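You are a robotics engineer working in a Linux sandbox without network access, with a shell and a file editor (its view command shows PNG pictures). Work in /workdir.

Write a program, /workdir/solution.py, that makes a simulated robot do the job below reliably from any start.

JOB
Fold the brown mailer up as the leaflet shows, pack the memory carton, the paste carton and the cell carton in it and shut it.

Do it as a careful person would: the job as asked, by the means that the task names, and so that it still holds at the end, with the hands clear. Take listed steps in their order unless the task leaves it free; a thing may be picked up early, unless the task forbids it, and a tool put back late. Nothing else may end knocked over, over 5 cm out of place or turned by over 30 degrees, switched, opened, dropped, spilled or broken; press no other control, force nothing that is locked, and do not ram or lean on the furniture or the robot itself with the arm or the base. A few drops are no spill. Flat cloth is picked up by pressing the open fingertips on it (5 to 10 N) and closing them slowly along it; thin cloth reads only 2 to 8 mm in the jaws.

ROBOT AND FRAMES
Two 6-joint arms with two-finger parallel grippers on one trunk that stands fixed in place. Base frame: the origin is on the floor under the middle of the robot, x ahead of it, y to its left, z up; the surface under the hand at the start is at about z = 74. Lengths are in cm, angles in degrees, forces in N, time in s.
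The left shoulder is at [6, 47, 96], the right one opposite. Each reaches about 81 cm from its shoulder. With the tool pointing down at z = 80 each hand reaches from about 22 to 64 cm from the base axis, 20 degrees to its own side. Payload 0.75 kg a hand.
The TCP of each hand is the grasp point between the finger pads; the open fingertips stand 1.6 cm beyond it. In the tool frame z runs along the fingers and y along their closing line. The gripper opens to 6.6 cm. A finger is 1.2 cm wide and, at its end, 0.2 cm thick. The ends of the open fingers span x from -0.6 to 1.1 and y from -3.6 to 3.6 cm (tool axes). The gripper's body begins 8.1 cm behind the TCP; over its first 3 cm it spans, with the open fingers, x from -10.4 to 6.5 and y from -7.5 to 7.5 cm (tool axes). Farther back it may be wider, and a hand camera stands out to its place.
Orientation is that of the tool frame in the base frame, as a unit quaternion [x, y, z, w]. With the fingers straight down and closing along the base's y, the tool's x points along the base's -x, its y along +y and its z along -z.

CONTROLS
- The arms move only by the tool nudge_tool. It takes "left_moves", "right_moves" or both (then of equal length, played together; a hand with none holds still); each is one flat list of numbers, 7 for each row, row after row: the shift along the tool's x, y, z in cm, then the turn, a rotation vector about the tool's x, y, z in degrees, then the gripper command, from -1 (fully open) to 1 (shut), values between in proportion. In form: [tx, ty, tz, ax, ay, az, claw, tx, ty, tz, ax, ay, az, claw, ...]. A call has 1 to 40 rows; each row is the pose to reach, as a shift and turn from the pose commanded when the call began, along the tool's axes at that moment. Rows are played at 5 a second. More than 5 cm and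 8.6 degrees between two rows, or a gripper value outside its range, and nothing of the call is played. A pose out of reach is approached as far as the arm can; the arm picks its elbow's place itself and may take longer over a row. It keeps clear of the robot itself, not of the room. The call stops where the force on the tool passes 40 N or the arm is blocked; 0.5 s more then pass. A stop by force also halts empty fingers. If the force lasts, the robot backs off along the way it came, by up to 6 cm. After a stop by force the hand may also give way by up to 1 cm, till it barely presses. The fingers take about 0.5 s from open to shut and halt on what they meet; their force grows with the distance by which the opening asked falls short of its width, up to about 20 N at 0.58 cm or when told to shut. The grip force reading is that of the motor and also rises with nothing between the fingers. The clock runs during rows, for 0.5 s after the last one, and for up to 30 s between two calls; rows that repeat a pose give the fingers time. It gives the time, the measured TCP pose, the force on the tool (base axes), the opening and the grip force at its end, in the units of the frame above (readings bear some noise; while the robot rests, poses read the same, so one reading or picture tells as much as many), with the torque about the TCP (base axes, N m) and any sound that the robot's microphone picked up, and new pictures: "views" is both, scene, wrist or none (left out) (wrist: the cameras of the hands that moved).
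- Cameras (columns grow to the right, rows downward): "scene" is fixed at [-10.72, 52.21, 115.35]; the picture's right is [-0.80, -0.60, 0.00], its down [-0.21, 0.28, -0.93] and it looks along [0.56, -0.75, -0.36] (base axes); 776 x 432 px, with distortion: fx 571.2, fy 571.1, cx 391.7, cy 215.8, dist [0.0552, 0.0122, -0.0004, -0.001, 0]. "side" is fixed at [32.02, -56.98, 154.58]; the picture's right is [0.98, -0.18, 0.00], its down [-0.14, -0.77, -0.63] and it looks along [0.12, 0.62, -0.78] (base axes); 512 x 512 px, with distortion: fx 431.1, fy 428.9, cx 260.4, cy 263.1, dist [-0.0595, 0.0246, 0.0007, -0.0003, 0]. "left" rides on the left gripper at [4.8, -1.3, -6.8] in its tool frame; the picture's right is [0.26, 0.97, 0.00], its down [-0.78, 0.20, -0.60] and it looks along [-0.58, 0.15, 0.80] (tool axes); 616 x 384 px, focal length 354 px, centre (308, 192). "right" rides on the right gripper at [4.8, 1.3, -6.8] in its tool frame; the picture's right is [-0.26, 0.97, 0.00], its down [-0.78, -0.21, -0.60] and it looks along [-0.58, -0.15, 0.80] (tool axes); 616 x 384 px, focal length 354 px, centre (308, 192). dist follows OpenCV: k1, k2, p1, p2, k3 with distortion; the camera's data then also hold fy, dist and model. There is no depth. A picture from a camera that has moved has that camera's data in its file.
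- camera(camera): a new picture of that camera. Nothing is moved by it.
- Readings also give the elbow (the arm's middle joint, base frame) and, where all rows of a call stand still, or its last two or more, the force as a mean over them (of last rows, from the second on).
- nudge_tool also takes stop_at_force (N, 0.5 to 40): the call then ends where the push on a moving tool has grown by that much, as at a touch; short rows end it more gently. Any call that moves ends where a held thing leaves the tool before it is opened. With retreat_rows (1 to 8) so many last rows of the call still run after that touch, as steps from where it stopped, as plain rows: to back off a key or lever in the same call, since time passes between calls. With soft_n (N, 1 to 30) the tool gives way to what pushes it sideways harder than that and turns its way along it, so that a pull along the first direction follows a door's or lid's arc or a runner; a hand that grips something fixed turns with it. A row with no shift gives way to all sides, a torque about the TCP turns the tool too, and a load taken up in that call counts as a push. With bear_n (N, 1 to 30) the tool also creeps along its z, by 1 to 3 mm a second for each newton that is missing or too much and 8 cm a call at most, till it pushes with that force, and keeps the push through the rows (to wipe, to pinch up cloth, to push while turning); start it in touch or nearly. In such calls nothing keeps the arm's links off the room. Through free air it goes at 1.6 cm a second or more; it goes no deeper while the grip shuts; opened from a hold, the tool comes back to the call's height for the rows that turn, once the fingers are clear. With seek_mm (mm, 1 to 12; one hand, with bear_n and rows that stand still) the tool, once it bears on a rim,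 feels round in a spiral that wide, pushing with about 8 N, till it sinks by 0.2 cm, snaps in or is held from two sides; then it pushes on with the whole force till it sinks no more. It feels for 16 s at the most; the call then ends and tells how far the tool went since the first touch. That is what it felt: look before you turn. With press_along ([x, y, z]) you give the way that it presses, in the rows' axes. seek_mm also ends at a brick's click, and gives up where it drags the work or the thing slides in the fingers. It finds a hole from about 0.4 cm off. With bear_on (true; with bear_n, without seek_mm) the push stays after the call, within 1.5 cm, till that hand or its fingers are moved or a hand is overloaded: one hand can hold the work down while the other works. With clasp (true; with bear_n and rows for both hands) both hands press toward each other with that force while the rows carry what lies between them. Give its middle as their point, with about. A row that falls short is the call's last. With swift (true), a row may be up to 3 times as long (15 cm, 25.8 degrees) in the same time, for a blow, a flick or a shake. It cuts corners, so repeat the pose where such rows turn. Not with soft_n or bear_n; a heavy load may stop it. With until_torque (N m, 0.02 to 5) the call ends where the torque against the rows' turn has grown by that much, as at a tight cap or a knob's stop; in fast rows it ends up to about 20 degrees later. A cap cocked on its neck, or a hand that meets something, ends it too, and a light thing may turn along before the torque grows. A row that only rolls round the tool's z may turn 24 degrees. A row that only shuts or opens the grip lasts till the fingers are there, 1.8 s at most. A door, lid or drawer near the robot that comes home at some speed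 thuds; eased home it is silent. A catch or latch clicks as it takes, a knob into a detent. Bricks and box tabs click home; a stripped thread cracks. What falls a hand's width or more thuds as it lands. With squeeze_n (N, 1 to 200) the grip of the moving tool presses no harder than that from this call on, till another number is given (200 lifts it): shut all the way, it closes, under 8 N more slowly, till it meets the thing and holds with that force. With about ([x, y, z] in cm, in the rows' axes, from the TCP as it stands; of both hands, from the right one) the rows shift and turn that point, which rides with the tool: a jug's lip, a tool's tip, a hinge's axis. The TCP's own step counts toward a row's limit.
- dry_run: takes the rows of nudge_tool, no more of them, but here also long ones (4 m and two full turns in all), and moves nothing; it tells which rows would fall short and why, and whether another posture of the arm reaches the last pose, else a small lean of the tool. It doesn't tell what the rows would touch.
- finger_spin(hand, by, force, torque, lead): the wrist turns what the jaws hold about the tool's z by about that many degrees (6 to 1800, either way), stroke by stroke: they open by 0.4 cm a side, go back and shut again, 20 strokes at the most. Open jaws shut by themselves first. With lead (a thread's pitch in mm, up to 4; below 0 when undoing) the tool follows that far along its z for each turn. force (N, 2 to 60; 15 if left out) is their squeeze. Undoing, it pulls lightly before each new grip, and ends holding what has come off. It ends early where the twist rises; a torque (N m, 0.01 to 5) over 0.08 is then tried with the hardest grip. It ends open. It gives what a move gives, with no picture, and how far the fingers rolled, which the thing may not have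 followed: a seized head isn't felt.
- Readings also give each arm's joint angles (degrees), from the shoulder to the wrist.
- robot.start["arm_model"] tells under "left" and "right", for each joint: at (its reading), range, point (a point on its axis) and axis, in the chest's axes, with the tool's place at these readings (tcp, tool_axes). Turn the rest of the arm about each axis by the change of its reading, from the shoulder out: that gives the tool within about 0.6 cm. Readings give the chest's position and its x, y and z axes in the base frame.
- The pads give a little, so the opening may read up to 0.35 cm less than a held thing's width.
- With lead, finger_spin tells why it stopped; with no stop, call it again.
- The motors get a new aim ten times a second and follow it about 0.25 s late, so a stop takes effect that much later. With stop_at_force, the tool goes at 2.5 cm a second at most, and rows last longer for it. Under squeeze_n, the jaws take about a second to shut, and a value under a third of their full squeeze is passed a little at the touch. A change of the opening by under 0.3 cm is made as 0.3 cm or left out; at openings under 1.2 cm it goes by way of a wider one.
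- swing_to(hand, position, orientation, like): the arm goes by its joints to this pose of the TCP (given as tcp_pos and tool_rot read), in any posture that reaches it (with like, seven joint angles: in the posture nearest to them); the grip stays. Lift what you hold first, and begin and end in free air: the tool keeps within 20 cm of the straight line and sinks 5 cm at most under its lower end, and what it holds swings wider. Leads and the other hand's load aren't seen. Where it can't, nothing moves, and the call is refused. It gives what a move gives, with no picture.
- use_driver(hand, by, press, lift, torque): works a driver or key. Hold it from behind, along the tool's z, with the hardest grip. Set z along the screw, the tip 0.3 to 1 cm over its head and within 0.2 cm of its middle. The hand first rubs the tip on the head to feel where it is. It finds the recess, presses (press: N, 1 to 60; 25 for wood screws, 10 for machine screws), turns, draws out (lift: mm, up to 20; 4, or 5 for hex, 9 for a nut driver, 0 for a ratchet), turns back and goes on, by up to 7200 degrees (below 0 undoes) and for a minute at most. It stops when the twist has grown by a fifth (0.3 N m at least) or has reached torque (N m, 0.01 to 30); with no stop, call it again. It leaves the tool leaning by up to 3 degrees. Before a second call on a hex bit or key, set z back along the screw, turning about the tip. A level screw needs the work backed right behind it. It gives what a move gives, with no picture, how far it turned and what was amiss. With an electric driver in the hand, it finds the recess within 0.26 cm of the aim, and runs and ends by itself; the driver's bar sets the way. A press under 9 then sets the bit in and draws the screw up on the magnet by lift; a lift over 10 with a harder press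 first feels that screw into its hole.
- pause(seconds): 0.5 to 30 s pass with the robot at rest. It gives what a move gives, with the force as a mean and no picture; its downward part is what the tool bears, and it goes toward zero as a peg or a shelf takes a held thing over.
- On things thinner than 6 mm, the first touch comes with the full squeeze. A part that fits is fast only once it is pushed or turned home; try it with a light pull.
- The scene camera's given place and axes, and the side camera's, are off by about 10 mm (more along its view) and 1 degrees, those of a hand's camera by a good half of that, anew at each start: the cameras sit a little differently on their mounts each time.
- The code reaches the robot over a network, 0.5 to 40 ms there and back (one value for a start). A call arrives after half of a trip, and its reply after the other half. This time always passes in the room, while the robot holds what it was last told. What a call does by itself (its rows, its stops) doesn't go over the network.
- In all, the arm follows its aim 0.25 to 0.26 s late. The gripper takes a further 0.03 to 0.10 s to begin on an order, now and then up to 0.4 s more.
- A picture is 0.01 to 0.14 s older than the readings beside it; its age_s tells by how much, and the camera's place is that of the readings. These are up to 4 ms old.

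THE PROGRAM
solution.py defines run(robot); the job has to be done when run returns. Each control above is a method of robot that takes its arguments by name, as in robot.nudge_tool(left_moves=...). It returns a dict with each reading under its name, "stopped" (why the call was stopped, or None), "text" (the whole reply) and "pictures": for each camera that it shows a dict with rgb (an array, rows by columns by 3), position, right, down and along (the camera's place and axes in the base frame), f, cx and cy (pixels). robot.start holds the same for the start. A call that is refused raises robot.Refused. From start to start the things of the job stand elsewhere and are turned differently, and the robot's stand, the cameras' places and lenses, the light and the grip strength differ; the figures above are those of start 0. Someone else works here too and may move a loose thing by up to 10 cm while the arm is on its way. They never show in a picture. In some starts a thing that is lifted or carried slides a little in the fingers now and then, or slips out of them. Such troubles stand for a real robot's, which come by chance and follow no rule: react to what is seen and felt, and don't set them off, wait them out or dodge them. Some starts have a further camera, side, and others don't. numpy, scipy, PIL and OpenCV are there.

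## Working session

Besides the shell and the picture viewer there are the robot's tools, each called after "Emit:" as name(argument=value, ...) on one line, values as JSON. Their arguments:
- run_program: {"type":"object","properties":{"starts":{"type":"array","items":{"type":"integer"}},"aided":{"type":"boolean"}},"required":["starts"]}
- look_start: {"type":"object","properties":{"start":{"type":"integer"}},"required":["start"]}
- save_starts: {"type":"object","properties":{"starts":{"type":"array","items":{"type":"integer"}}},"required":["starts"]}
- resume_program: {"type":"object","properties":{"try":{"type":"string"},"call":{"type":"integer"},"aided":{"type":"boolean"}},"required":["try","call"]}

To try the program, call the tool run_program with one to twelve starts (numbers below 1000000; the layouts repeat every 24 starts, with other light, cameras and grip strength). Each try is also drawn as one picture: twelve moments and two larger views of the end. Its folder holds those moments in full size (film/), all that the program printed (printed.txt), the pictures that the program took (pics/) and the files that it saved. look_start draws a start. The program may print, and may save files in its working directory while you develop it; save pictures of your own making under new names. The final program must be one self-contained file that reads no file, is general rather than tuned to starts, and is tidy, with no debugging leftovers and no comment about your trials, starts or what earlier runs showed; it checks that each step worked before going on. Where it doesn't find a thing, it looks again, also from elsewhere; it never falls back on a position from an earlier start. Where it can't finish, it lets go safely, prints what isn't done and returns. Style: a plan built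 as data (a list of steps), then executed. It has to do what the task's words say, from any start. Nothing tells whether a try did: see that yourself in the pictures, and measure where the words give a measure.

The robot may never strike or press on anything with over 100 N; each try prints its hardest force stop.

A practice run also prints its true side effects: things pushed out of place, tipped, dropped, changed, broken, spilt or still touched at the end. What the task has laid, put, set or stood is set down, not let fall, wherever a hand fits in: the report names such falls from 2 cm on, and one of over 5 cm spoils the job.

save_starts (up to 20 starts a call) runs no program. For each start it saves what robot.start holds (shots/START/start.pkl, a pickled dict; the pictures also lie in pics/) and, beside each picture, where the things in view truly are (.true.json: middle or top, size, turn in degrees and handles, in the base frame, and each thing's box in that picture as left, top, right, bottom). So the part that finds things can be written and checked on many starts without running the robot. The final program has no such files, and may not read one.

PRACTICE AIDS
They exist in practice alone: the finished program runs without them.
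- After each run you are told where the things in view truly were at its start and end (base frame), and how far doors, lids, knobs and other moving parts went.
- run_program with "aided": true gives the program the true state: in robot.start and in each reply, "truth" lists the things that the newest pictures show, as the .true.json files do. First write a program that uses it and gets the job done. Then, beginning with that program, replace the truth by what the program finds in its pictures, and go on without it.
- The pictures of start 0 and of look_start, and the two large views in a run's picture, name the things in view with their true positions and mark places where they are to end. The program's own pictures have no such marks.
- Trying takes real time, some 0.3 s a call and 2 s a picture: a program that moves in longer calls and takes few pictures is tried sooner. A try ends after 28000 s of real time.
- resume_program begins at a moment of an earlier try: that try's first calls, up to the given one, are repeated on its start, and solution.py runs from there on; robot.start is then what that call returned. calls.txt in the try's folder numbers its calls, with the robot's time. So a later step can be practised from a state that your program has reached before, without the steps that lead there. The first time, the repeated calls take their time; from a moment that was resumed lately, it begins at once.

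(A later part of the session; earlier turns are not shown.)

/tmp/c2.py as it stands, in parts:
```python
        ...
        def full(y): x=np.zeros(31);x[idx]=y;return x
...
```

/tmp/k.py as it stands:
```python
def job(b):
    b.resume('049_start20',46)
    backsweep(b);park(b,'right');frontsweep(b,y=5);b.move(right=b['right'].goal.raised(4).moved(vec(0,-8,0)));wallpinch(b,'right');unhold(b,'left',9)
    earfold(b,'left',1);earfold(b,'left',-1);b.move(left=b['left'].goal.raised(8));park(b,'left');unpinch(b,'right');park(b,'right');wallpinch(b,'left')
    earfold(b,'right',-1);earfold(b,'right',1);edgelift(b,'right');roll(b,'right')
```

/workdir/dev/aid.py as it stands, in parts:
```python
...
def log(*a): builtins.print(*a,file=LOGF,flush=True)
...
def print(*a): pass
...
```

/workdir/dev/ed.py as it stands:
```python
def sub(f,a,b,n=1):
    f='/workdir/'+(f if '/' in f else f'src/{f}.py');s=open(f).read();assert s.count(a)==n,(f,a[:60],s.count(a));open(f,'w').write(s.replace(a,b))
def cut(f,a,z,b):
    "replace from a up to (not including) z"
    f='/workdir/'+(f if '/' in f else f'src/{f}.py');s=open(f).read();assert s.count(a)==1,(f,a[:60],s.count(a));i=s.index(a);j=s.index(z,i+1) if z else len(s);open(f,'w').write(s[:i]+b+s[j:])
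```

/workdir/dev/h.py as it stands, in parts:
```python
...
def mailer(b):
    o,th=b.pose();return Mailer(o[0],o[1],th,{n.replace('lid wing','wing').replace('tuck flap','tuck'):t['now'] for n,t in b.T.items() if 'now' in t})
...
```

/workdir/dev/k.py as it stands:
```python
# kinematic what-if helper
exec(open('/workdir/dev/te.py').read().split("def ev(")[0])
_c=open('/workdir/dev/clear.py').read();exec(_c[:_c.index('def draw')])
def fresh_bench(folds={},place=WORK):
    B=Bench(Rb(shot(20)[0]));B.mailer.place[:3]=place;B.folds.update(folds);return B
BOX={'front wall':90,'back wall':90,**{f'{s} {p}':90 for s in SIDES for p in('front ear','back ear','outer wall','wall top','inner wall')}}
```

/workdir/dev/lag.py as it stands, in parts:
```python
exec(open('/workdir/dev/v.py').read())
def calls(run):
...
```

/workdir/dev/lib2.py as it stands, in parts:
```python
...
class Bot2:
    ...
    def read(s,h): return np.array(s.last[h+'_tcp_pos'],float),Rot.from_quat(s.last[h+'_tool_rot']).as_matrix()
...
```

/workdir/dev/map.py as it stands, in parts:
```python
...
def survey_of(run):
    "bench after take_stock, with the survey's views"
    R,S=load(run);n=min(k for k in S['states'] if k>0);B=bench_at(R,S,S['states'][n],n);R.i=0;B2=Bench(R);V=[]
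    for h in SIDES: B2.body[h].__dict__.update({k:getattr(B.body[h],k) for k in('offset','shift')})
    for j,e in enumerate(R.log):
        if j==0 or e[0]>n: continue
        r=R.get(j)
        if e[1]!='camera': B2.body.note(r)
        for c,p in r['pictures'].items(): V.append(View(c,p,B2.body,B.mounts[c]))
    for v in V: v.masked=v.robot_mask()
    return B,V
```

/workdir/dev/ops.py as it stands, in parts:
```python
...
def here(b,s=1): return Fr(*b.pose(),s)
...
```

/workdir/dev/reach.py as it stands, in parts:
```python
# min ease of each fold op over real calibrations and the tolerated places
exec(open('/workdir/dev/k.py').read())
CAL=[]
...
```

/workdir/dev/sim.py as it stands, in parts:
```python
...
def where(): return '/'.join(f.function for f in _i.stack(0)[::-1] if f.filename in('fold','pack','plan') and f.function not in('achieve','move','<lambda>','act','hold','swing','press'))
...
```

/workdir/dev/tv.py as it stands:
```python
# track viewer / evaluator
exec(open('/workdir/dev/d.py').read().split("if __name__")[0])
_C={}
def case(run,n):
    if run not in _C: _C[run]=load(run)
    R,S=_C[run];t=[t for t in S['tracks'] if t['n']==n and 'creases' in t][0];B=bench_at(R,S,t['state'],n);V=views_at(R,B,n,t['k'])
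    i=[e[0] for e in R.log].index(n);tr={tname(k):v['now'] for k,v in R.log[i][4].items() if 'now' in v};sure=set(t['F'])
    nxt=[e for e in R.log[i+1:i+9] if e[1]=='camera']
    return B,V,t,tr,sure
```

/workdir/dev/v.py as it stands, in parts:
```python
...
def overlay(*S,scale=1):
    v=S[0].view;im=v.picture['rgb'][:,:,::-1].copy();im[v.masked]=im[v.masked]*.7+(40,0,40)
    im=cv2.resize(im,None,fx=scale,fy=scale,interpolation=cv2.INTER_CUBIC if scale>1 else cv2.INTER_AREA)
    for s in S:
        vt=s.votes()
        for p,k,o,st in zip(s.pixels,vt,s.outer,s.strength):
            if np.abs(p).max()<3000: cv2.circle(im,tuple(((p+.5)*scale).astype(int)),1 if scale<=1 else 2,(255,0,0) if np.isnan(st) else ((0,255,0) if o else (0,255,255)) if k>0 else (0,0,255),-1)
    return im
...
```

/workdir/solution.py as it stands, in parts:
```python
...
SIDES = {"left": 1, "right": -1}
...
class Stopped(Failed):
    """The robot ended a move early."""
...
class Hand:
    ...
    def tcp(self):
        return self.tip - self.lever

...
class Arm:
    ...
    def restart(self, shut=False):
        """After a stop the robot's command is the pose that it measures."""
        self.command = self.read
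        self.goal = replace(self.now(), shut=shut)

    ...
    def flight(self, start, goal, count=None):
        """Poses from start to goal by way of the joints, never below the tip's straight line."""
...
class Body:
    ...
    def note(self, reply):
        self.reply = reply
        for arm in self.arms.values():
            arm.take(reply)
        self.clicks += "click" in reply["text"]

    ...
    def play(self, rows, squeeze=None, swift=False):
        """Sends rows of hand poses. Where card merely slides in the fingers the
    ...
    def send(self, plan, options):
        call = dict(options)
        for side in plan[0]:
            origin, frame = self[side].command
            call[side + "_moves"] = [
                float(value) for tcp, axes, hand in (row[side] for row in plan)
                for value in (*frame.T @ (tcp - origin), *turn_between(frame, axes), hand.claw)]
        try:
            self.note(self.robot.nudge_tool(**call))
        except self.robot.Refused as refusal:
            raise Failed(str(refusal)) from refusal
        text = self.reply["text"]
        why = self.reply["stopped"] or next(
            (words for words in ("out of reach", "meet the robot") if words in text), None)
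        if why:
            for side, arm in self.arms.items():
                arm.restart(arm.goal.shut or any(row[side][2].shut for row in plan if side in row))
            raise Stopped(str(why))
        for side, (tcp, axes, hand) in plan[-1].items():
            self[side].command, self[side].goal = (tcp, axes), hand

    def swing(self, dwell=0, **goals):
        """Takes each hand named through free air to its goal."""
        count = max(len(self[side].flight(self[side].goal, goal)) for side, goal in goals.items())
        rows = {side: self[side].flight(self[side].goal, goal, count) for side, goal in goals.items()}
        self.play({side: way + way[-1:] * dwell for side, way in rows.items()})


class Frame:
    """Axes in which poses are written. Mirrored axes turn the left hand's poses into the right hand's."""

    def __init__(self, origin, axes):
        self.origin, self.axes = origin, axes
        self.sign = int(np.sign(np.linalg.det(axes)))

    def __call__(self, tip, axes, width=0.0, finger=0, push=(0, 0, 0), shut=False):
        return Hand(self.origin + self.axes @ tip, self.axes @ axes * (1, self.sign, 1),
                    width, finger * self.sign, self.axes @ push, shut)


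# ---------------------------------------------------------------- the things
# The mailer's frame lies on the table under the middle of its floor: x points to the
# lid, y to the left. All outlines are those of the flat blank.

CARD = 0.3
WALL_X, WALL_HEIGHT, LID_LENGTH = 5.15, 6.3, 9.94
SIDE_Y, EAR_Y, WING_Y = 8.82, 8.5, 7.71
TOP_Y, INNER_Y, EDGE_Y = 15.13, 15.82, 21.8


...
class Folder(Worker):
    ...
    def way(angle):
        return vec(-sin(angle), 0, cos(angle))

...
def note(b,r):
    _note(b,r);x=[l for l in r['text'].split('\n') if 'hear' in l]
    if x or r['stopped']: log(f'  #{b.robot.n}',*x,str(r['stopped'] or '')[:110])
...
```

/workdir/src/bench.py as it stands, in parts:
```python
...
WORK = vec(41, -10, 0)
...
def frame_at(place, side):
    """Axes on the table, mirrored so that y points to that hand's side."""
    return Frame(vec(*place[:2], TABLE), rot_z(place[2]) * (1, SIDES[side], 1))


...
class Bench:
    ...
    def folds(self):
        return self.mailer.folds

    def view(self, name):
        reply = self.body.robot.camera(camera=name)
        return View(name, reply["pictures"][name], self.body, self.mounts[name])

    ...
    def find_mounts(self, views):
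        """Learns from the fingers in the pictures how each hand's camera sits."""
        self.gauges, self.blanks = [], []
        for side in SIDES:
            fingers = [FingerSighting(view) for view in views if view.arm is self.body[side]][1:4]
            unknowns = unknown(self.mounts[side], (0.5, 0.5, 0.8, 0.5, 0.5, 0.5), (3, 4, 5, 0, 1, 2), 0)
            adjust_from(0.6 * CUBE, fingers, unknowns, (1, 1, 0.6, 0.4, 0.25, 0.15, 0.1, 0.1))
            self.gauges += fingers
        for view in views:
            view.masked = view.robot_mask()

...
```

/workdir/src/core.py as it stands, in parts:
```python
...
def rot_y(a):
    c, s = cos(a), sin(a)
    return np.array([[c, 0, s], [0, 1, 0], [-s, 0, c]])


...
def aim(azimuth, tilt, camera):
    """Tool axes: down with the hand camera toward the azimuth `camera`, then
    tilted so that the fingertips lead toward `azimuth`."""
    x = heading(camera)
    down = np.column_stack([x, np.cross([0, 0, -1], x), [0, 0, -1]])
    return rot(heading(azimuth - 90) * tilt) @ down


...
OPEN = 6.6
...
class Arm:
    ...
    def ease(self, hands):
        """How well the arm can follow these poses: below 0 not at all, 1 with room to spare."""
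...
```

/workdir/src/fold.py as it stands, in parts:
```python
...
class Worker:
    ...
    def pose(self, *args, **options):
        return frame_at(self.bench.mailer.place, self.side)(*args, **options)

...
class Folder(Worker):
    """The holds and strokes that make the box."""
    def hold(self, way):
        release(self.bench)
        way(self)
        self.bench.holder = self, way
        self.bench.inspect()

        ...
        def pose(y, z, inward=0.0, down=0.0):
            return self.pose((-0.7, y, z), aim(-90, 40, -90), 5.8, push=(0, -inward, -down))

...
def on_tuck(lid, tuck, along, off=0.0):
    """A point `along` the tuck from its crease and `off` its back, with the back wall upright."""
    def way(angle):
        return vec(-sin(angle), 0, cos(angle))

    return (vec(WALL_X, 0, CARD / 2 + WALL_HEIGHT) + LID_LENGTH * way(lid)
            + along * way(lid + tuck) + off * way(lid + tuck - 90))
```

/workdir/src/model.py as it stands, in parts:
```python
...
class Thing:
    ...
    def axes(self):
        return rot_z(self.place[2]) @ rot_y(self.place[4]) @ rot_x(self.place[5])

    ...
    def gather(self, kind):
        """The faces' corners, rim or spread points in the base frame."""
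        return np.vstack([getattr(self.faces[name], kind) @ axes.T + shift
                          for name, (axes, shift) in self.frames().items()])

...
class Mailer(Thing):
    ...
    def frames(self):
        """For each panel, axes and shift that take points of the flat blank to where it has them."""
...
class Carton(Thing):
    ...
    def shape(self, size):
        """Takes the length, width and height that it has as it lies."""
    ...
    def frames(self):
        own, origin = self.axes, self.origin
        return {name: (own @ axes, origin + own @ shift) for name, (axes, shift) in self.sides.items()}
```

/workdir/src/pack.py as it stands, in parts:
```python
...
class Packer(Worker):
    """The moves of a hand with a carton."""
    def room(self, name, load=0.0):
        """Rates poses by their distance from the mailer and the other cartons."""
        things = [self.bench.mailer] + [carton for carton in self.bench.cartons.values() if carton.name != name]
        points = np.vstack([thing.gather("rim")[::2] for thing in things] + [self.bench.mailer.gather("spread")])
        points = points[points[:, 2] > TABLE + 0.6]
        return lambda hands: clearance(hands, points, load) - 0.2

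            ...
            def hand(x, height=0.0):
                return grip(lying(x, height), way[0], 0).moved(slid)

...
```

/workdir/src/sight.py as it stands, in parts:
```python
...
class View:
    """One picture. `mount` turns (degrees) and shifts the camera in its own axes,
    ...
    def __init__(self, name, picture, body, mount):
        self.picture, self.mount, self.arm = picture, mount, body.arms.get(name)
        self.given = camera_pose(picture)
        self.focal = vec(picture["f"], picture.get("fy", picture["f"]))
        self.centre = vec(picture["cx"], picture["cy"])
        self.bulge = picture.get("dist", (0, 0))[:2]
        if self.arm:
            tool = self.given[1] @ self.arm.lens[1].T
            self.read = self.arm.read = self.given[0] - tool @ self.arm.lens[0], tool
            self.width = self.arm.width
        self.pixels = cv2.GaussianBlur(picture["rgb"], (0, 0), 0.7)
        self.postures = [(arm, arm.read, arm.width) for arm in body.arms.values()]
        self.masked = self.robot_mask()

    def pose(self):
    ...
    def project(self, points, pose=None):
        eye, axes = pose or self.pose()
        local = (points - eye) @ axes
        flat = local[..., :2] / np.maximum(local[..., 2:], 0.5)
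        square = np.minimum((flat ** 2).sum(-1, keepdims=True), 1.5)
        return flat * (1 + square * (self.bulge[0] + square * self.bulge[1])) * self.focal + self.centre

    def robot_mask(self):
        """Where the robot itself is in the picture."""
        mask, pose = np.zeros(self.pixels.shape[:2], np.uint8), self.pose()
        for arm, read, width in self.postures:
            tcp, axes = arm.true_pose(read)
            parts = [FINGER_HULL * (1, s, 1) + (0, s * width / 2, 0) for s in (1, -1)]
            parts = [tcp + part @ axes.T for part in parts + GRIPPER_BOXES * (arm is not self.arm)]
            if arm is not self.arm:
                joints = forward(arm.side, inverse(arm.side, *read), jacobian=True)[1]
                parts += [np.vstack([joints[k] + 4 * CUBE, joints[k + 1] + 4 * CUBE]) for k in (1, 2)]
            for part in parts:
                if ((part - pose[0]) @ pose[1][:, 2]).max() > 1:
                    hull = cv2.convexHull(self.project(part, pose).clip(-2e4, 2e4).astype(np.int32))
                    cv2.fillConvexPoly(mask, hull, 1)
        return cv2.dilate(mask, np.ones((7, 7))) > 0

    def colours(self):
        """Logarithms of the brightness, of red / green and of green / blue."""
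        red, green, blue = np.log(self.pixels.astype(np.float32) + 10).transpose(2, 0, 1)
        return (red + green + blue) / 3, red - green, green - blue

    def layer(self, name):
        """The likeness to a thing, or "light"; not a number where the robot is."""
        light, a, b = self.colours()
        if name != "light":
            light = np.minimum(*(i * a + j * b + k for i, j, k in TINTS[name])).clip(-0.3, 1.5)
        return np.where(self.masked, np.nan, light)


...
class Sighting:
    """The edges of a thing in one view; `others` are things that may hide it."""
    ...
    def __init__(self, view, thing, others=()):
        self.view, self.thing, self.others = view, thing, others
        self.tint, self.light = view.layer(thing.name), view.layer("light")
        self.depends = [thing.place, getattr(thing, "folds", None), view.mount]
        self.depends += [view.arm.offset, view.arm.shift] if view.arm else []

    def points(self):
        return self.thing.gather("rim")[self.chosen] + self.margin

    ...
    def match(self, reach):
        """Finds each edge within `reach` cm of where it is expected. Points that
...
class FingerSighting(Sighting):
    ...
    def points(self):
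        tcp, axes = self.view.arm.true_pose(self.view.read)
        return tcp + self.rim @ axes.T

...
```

View /tmp/m.png

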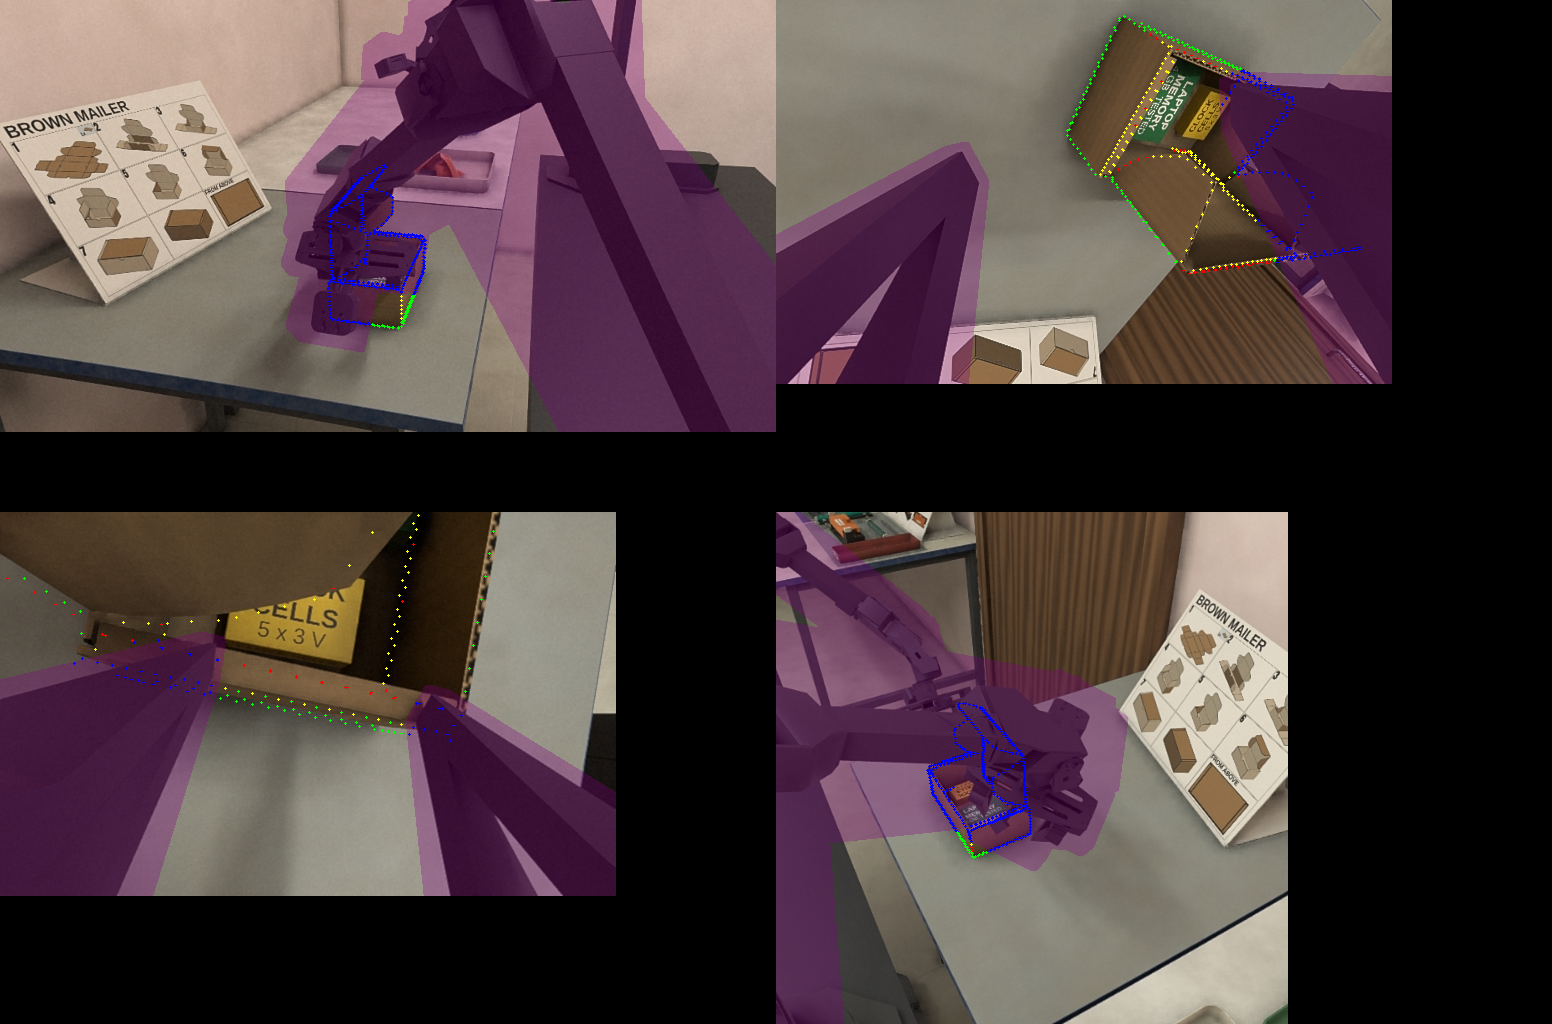

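```bash
cd /workdir; export OMP_NUM_THREADS=1; cat dev/ed.py
cat >> dev/k.py <<'E'
def fake_view(B,side,hand):
    A=B.body[side];A.read=(hand.tcp,hand.axes);A.width=hand.width;eye,ax=hand.tcp+hand.axes@A.lens[0],hand.axes@A.lens[1];p=B.body.robot.start['pictures'][side]
    return View(side,dict(p,position=eye,right=ax[:,0],down=ax[:,1],along=ax[:,2]),B.body,np.zeros(6))
E
cat > /tmp/a.py <<'E'
exec(open('/workdir/dev/k.py').read())
B=fresh_bench({**BOX,'left wing':95,'right wing':95});F=frame_at(WORK,'right');A=B.body['right'];names=list(B.mailer.frames());res=[]
pts=Packer(B,'right').room('x')
for x,y,z,tilt,az,cam in product((-3,1),(16,20),(14,18),(20,32,44),(-90,-70),(75,90,105)):
    h=F((x,y,z),aim(az,tilt,cam),OPEN)
    if A.ease([h])<.5: continue
    v=fake_view(B,'right',h);o=[]
    for lid,tuck,panel in((0,55,'tuck'),(0,5,'tuck'),(0,30,'tuck'),(40,60,'tuck'),(85,90,'lid'),(65,90,'lid')):
        B.folds.update(lid=lid,tuck=tuck);s=Sighting(v,B.mailer);s.match(.4);ok=np.isfinite(s.strength)&s.outer&(s.face==names.index(panel));p0=v.project(s.points());B.folds[panel]+=1;d=((v.project(s.points())-p0)*s.normals).sum(1)/s.noise
        o.append(np.sqrt((d[ok]**2*s.weight[ok]).sum()))
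    res.append((np.log(np.array(o)+.02).sum(),(x,y,z,tilt,az,cam),np.round(o,2),round(A.ease([h]),2)))
for r in sorted(res,key=lambda r:-r[0])[:10]: print(r)
B.folds.update(lid=0,tuck=55)
for tuck in (0,15,30,42):
    f=Folder(B,'right');print(tuck,[(az,t,round(A.ease([f.pose(on_tuck(0,tuck,7.3)+(0,2,0),aim(az,t,90),5)]),1)) for az,t in((-40,tuck+20),(-40,20),(-50,tuck+20),(-60,tuck+10),(-30,tuck+10),(-20,tuck+5))],[round(A.ease([f.pose(on_tuck(0,tuck,2)+(0,2,0),rot_y(-tuck)@aim(-90,l,90),4)]),1) for l in (0,6,12,18)])
E
python3 /tmp/a.py
```

```text
def sub(f,a,b,n=1):
    f='/workdir/'+(f if '/' in f else f'src/{f}.py');s=open(f).read();assert s.count(a)==n,(f,a[:60],s.count(a));open(f,'w').write(s.replace(a,b))
def cut(f,a,z,b):
    "replace from a up to (not including) z"
    f='/workdir/'+(f if '/' in f else f'src/{f}.py');s=open(f).read();assert s.count(a)==1,(f,a[:60],s.count(a));i=s.index(a);j=s.index(z,i+1) if z else len(s);open(f,'w').write(s[:i]+b+s[j:])
(np.float64(1.6258711863897286), (1, 16, 14, 44, -90, 75), array([1.17, 1.3 , 1.22, 1.45, 1.44, 1.2 ]), 1.0)
(np.float64(1.0990679752978672), (1, 20, 14, 44, -90, 75), array([1.07, 1.19, 1.12, 1.33, 1.3 , 1.1 ]), 1.0)
(np.float64(1.0532779838067545), (1, 16, 18, 20, -70, 75), array([1.14, 1.17, 1.37, 1.26, 1.01, 1.11]), 1.0)
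(np.float64(1.0244179058213703), (1, 16, 18, 20, -90, 75), array([1.03, 1.19, 1.25, 1.35, 1.09, 1.11]), 1.0)
(np.float64(0.9973730263257442), (1, 16, 14, 32, -90, 75), array([1.13, 0.92, 1.02, 1.49, 1.34, 1.15]), 1.0)
(np.float64(0.9902536972748895), (1, 16, 14, 44, -70, 75), array([1.07, 1.18, 1.09, 1.3 , 1.19, 1.14]), 1.0)
(np.float64(0.9105064959514532), (1, 16, 14, 32, -70, 75), array([1.09, 0.97, 0.97, 1.44, 1.21, 1.27]), 1.0)
(np.float64(0.8373573232617484), (1, 16, 18, 32, -90, 75), array([1.01, 1.1 , 1.15, 1.27, 1.15, 1.1 ]), 1.0)
(np.float64(0.7829118621431927), (1, 16, 18, 32, -70, 75), array([1.15, 1.08, 1.28, 1.07, 1.03, 1.12]), 1.0)
(np.float64(0.7810674716414394), (1, 20, 14, 44, -70, 75), array([1.  , 1.1 , 1.03, 1.31, 1.13, 1.16]), np.float64(0.95))
0 [(-40, 20, 1.0), (-40, 20, 1.0), (-50, 20, 1.0), (-60, 10, 1.0), (-30, 10, 1.0), (-20, 5, 1.0)] [1.0, 1.0, 1.0, 1.0]
15 [(-40, 35, 1.0), (-40, 20, 1.0), (-50, 35, 1.0), (-60, 25, 1.0), (-30, 25, 1.0), (-20, 20, 1.0)] [1.0, 1.0, 1.0, 1.0]
30 [(-40, 50, np.float64(0.4)), (-40, 20, 1.0), (-50, 50, np.float64(0.5)), (-60, 40, 1.0), (-30, 40, 1.0), (-20, 35, 1.0)] [1.0, 1.0, 1.0, 1.0]
42 [(-40, 62, np.float64(0.5)), (-40, 20, 1.0), (-50, 62, np.float64(0.2)), (-60, 52, np.float64(0.9)), (-30, 52, np.float64(0.9)), (-20, 47, 1.0)] [1.0, 1.0, 1.0, 1.0]
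```

```bash
cd /workdir; export OMP_NUM_THREADS=1; cp -r src /tmp/src_069; time python3 dev/te.py '069_start12[129]' '069_start13[489]' 2>&1 | tail -40 > /tmp/te_old.txt; python3 - <<'E'
exec(open('/workdir/dev/ed.py').read())
sub('sight','''        self.masked = self.robot_mask()
''','''        self.cover = self.robot_cover()
''')
sub('sight','''    def robot_mask(self):
        """Where the robot itself is in the picture."""
        mask, pose = np.zeros(self.pixels.shape[:2], np.uint8), self.pose()
''','''    def robot_cover(self):
        """For each pixel, how near the robot itself may be there."""
        pose, hulls = self.pose(), []
''')
cut('sight','''            for part in parts:
''','''    def colours''','''            hulls += [(np.linalg.norm(part - pose[0], axis=1).min(), self.project(part, pose).clip(-2e4, 2e4))
                      for part in parts if ((part - pose[0]) @ pose[1][:, 2]).max() > 1]
        cover = np.full(self.pixels.shape[:2], np.inf, np.float32)
        for distance, corners in sorted(hulls, key=lambda hull: -hull[0]):
            cv2.fillConvexPoly(cover, cv2.convexHull(corners.astype(np.int32)), float(distance))
        return cv2.erode(cover, np.ones((7, 7)))

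''')
sub('sight','''    def layer(self, name):
        """The likeness to a thing, or "light"; not a number where the robot is."""''','''    def layer(self, name, far=1000):
        """The likeness to a thing, or "light"; not a number where the robot is nearer than `far`."""''')
sub('sight','np.where(self.masked, np.nan, light)','np.where(self.cover < far, np.nan, light)')
sub('sight','''        self.tint, self.light = view.layer(thing.name), view.layer("light")
''','''        far = np.linalg.norm(thing.gather("corners") - view.pose()[0], axis=1).max() - 3
        self.tint, self.light = view.layer(thing.name, far), view.layer("light", far)
''')
sub('bench','view.masked = view.robot_mask()','view.cover = view.robot_cover()')
sub('dev/v.py','im[v.masked]=im[v.masked]*.7+(40,0,40)','k=np.isnan(S[0].light);im[k]=im[k]*.7+(40,0,40)')
sub('dev/map.py','v.masked=v.robot_mask()','v.cover=v.robot_cover()')
E
grep -n "masked\|robot_mask" src/* dev/*.py; time python3 dev/te.py '069_start12[129]' '069_start13[489]' 2>&1 | tail -40 > /tmp/te_new.txt; cat /tmp/te_old.txt; echo; cat /tmp/te_new.txt
```

```text
069 122 539 T*=61(-27) [-0.  0.  0.] sh0.90 
069 134 321 [ 0. -0. -0.] sh0.70 
069 134 330 [ 0.  0. -0.] sh0.64 
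069 138 350 [ 0.  0. -0.] sh0.66 
109 rms worked 3.0 share [0.64 0.75 0.84 0.89] cpu 4.2

069 122 539 T*=61(-27) [-0.  0.  0.] sh0.90 
069 134 321 [ 0. -0. -0.] sh0.70 
069 134 330 [ 0.  0. -0.] sh0.64 
069 138 350 [ 0.  0. -0.] sh0.66 
109 rms worked 3.0 share [0.64 0.75 0.84 0.88] cpu 4.4
real	3m59.490s
user	7m50.450s
sys	0m3.170s

real	4m9.291s
user	8m11.788s
sys	0m1.675s
```

```bash
cd /workdir; export OMP_NUM_THREADS=1; python3 - <<'E'
exec(open('/workdir/dev/ed.py').read())
# ---- core: anchored commands
sub('core','''        """After a stop the robot's command is the pose that it measures."""
        self.command = self.read
''','''        """After a stop the robot's command is about the pose that it measures."""
        self.command, self.anchored = self.read, False
''')
cut('core','''        text = self.reply["text"]
        why =''','''class Frame:''','''        for side, (tcp, axes, hand) in plan[-1].items():
            self[side].command, self[side].goal = (tcp, axes), hand
        stopped, shortfalls = self.reply["stopped"], re.findall(r"short by (\\d+\\.?\\d*) cm", self.reply["text"])
        if stopped or max(map(float, shortfalls), default=0) > 1.5:
            for side in SIDES if stopped else plan[0]:
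                self[side].restart(self[side].goal.shut or any(row[side][2].shut for row in plan if side in row))
                if not stopped:
                    self.anchor(side)
            raise Stopped(str(stopped or "a pose was out of reach"))
        for side in plan[0]:
            self[side].anchored &= not shortfalls

    def anchor(self, side):
        """Rows count from the robot's own command; this makes it exactly the one that is reckoned with here."""
        arm, (tcp, axes) = self[side], self[side].command
        with suppress(self.robot.Refused):
            self.note(self.robot.swing_to(hand=side, position=tcp.tolist(), like=self.reply[side + "_joint angles"],
                                          orientation=Rotation.from_matrix(axes).as_quat().tolist()))
            arm.anchored = not self.reply["stopped"]

    def swing(self, dwell=0, **goals):
        """Takes each hand named through free air to its goal."""
        for side in goals:
            if not self[side].anchored:
                self.anchor(side)
        count = max(len(self[side].flight(self[side].goal, goal)) for side, goal in goals.items())
        rows = {side: self[side].flight(self[side].goal, goal, count) for side, goal in goals.items()}
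        self.play({side: way + way[-1:] * dwell for side, way in rows.items()})


''')
E
grep -n "swing_to" -r runs/04[5-9]*/solution.py runs/05*/solution.py | cut -c1-260 | sort -t: -k3 -u | head -5; grep -h -i "swing" runs/04[5-9]*/calls.txt runs/05*/calls.txt | head -5 | cut -c1-300; sed -n 1,60p dev/sim.py
```

```text
# kinematic dry run of the whole plan: python3 dev/sim.py [-v] starts...
exec(open('/workdir/dev/v.py').read())
_c=open('/workdir/dev/clear.py').read();exec(_c[:_c.index('def pdist')])
from scipy.spatial import cKDTree
import inspect as _i,io,contextlib
D=pickle.load(open('/tmp/D.pkl','rb'));VERB='-v' in sys.argv;D.update({f'r{k}':(*v,0) for k,v in pickle.load(open('/tmp/SV.pkl','rb')).items()})
def where(): return '/'.join(f.function for f in _i.stack(0)[::-1] if f.filename in('fold','pack','plan') and f.function not in('achieve','move','<lambda>','act','hold','swing','press'))
def one(s):
    B,V,T=D[s];B.holder=None;B.body.carrying=False;B.locked=set();B.barred=set();B.laid=set();B.outcomes=[{}];B.table,B.tables=bare_tables(V,B.mailer,B.cartons.values());B.flat_place=flat_place(B)
    B.blanks=B.blanks[:1] or [B.mailer.at(*B.mailer.place[:3])];out=[];st=dict(rows=0,calls=0,looks=0);seen=set()
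    def warn(*a):
        k=(where(),a[0],a[1] if isinstance(a[1],str) else 0)
        if k not in seen: seen.add(k);out.append(f'[{k[0]} '+' '.join(map(str,a))+']')
    def send(b,plan,opt):
        st['rows']+=len(plan)+2.5;st['calls']+=1;free=any(f.function=='swing' for f in _i.stack(0))
        pts=np.vstack([B.mailer.gather('rim'),B.mailer.gather('spread')]);pts=pts[pts[:,2]>74.6]
        names=np.array([n for n in B.mailer.frames()])
        for row in plan[::-2]:
            H={h:row[h][2] if h in row else b[h].goal for h in SIDES}
            if VERB:
                G={h:gparts(h,H[h]) for h in H};d=cKDTree(np.vstack(list(G['left'].values()))).query(np.vstack(list(G['right'].values())),distance_upper_bound=4)[0].min()
                if d<2.3: warn('ARMS',round(d,1))
            for h in row:
                e=b[h].ease([H[h]])
                if e<0: warn('ease',h,round(e,2))
                if VERB and free and len(pts):
                    d=cKDTree(pts).query(np.vstack(list(G[h].values())))[0].min()
                    if d<.8: warn('near',h,round(d,1))
                if 'Packer' not in where() and not any(k in where() for k in('pack','carry','slide')):
                    c=clearance([H[h]],np.vstack([c.gather('rim') for n,c in B.cartons.items() if not in_box(B,n)]+[np.zeros((1,3))]))
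                    if c<.7: warn('carton',h,round(c,1))
        for h,(t,a,g) in plan[-1].items(): b[h].command=b[h].read=(t,a);b[h].goal=g;b[h].width=g.width
        if 'roll_side' in where(): b.clicks+=1
    Body.send=send;Body.wait=lambda b,t:st.update(rows=st['rows']+5*t)
    Bench.view=lambda b,n:st.update(looks=st['looks']+1);Bench.track=lambda b,v:(b.folds.update(b.outcomes[0]),b.__dict__.update(outcomes=[{}]));Bench.look_at_carton=Bench.look_at_load=lambda b,n,h:b.view(h)
    Bench.calibrate=lambda b,*a:b.blanks.append(0) or True
    def logged(name):
        f=ORIG[name]
        def g(w,n,*a):
            if not VERB or 1: out.append(f"{w.side[0]}{name}:{n[0]}{a[0]}"+(f'>{a[1].round().astype(int).tolist()}' if len(a)>1 else ''))
            return f(w,n,*a)
        setattr(Packer,name,g)
    for n in ORIG: logged(n)
    t0=time.time();B.stand_by(*SIDES);o=io.StringIO()
    with contextlib.redirect_stdout(o):
        for step in make_plan(B):
            if not achieve(B,step): out.append('FAILED '+step.what);break
    out=list(dict.fromkeys(out))
    return f"{s} {B.flat_place[:2]} {st['rows']/5:.0f}s {st['calls']}c {st['looks']}p cpu{time.time()-t0:.0f} "+' '.join(out).replace(', ',',')+' '+' | '.join(dict.fromkeys(o.getvalue().splitlines()))
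ORIG={n:getattr(Packer,n) for n in('carry','slide','pack')}
from multiprocessing import Pool
S=[a if a[0]=='r' else int(a) for a in sys.argv[1:] if a!='-v'] or [k for k in D if isinstance(k,str)]+[s for s in range(24) if s not in(0,3,7,9,20,22,1,5,10,11,13,15,21)]
with Pool(min(len(S),os.cpu_count())) as P:
    for r in P.imap(one,S): print(r,flush=True)
```

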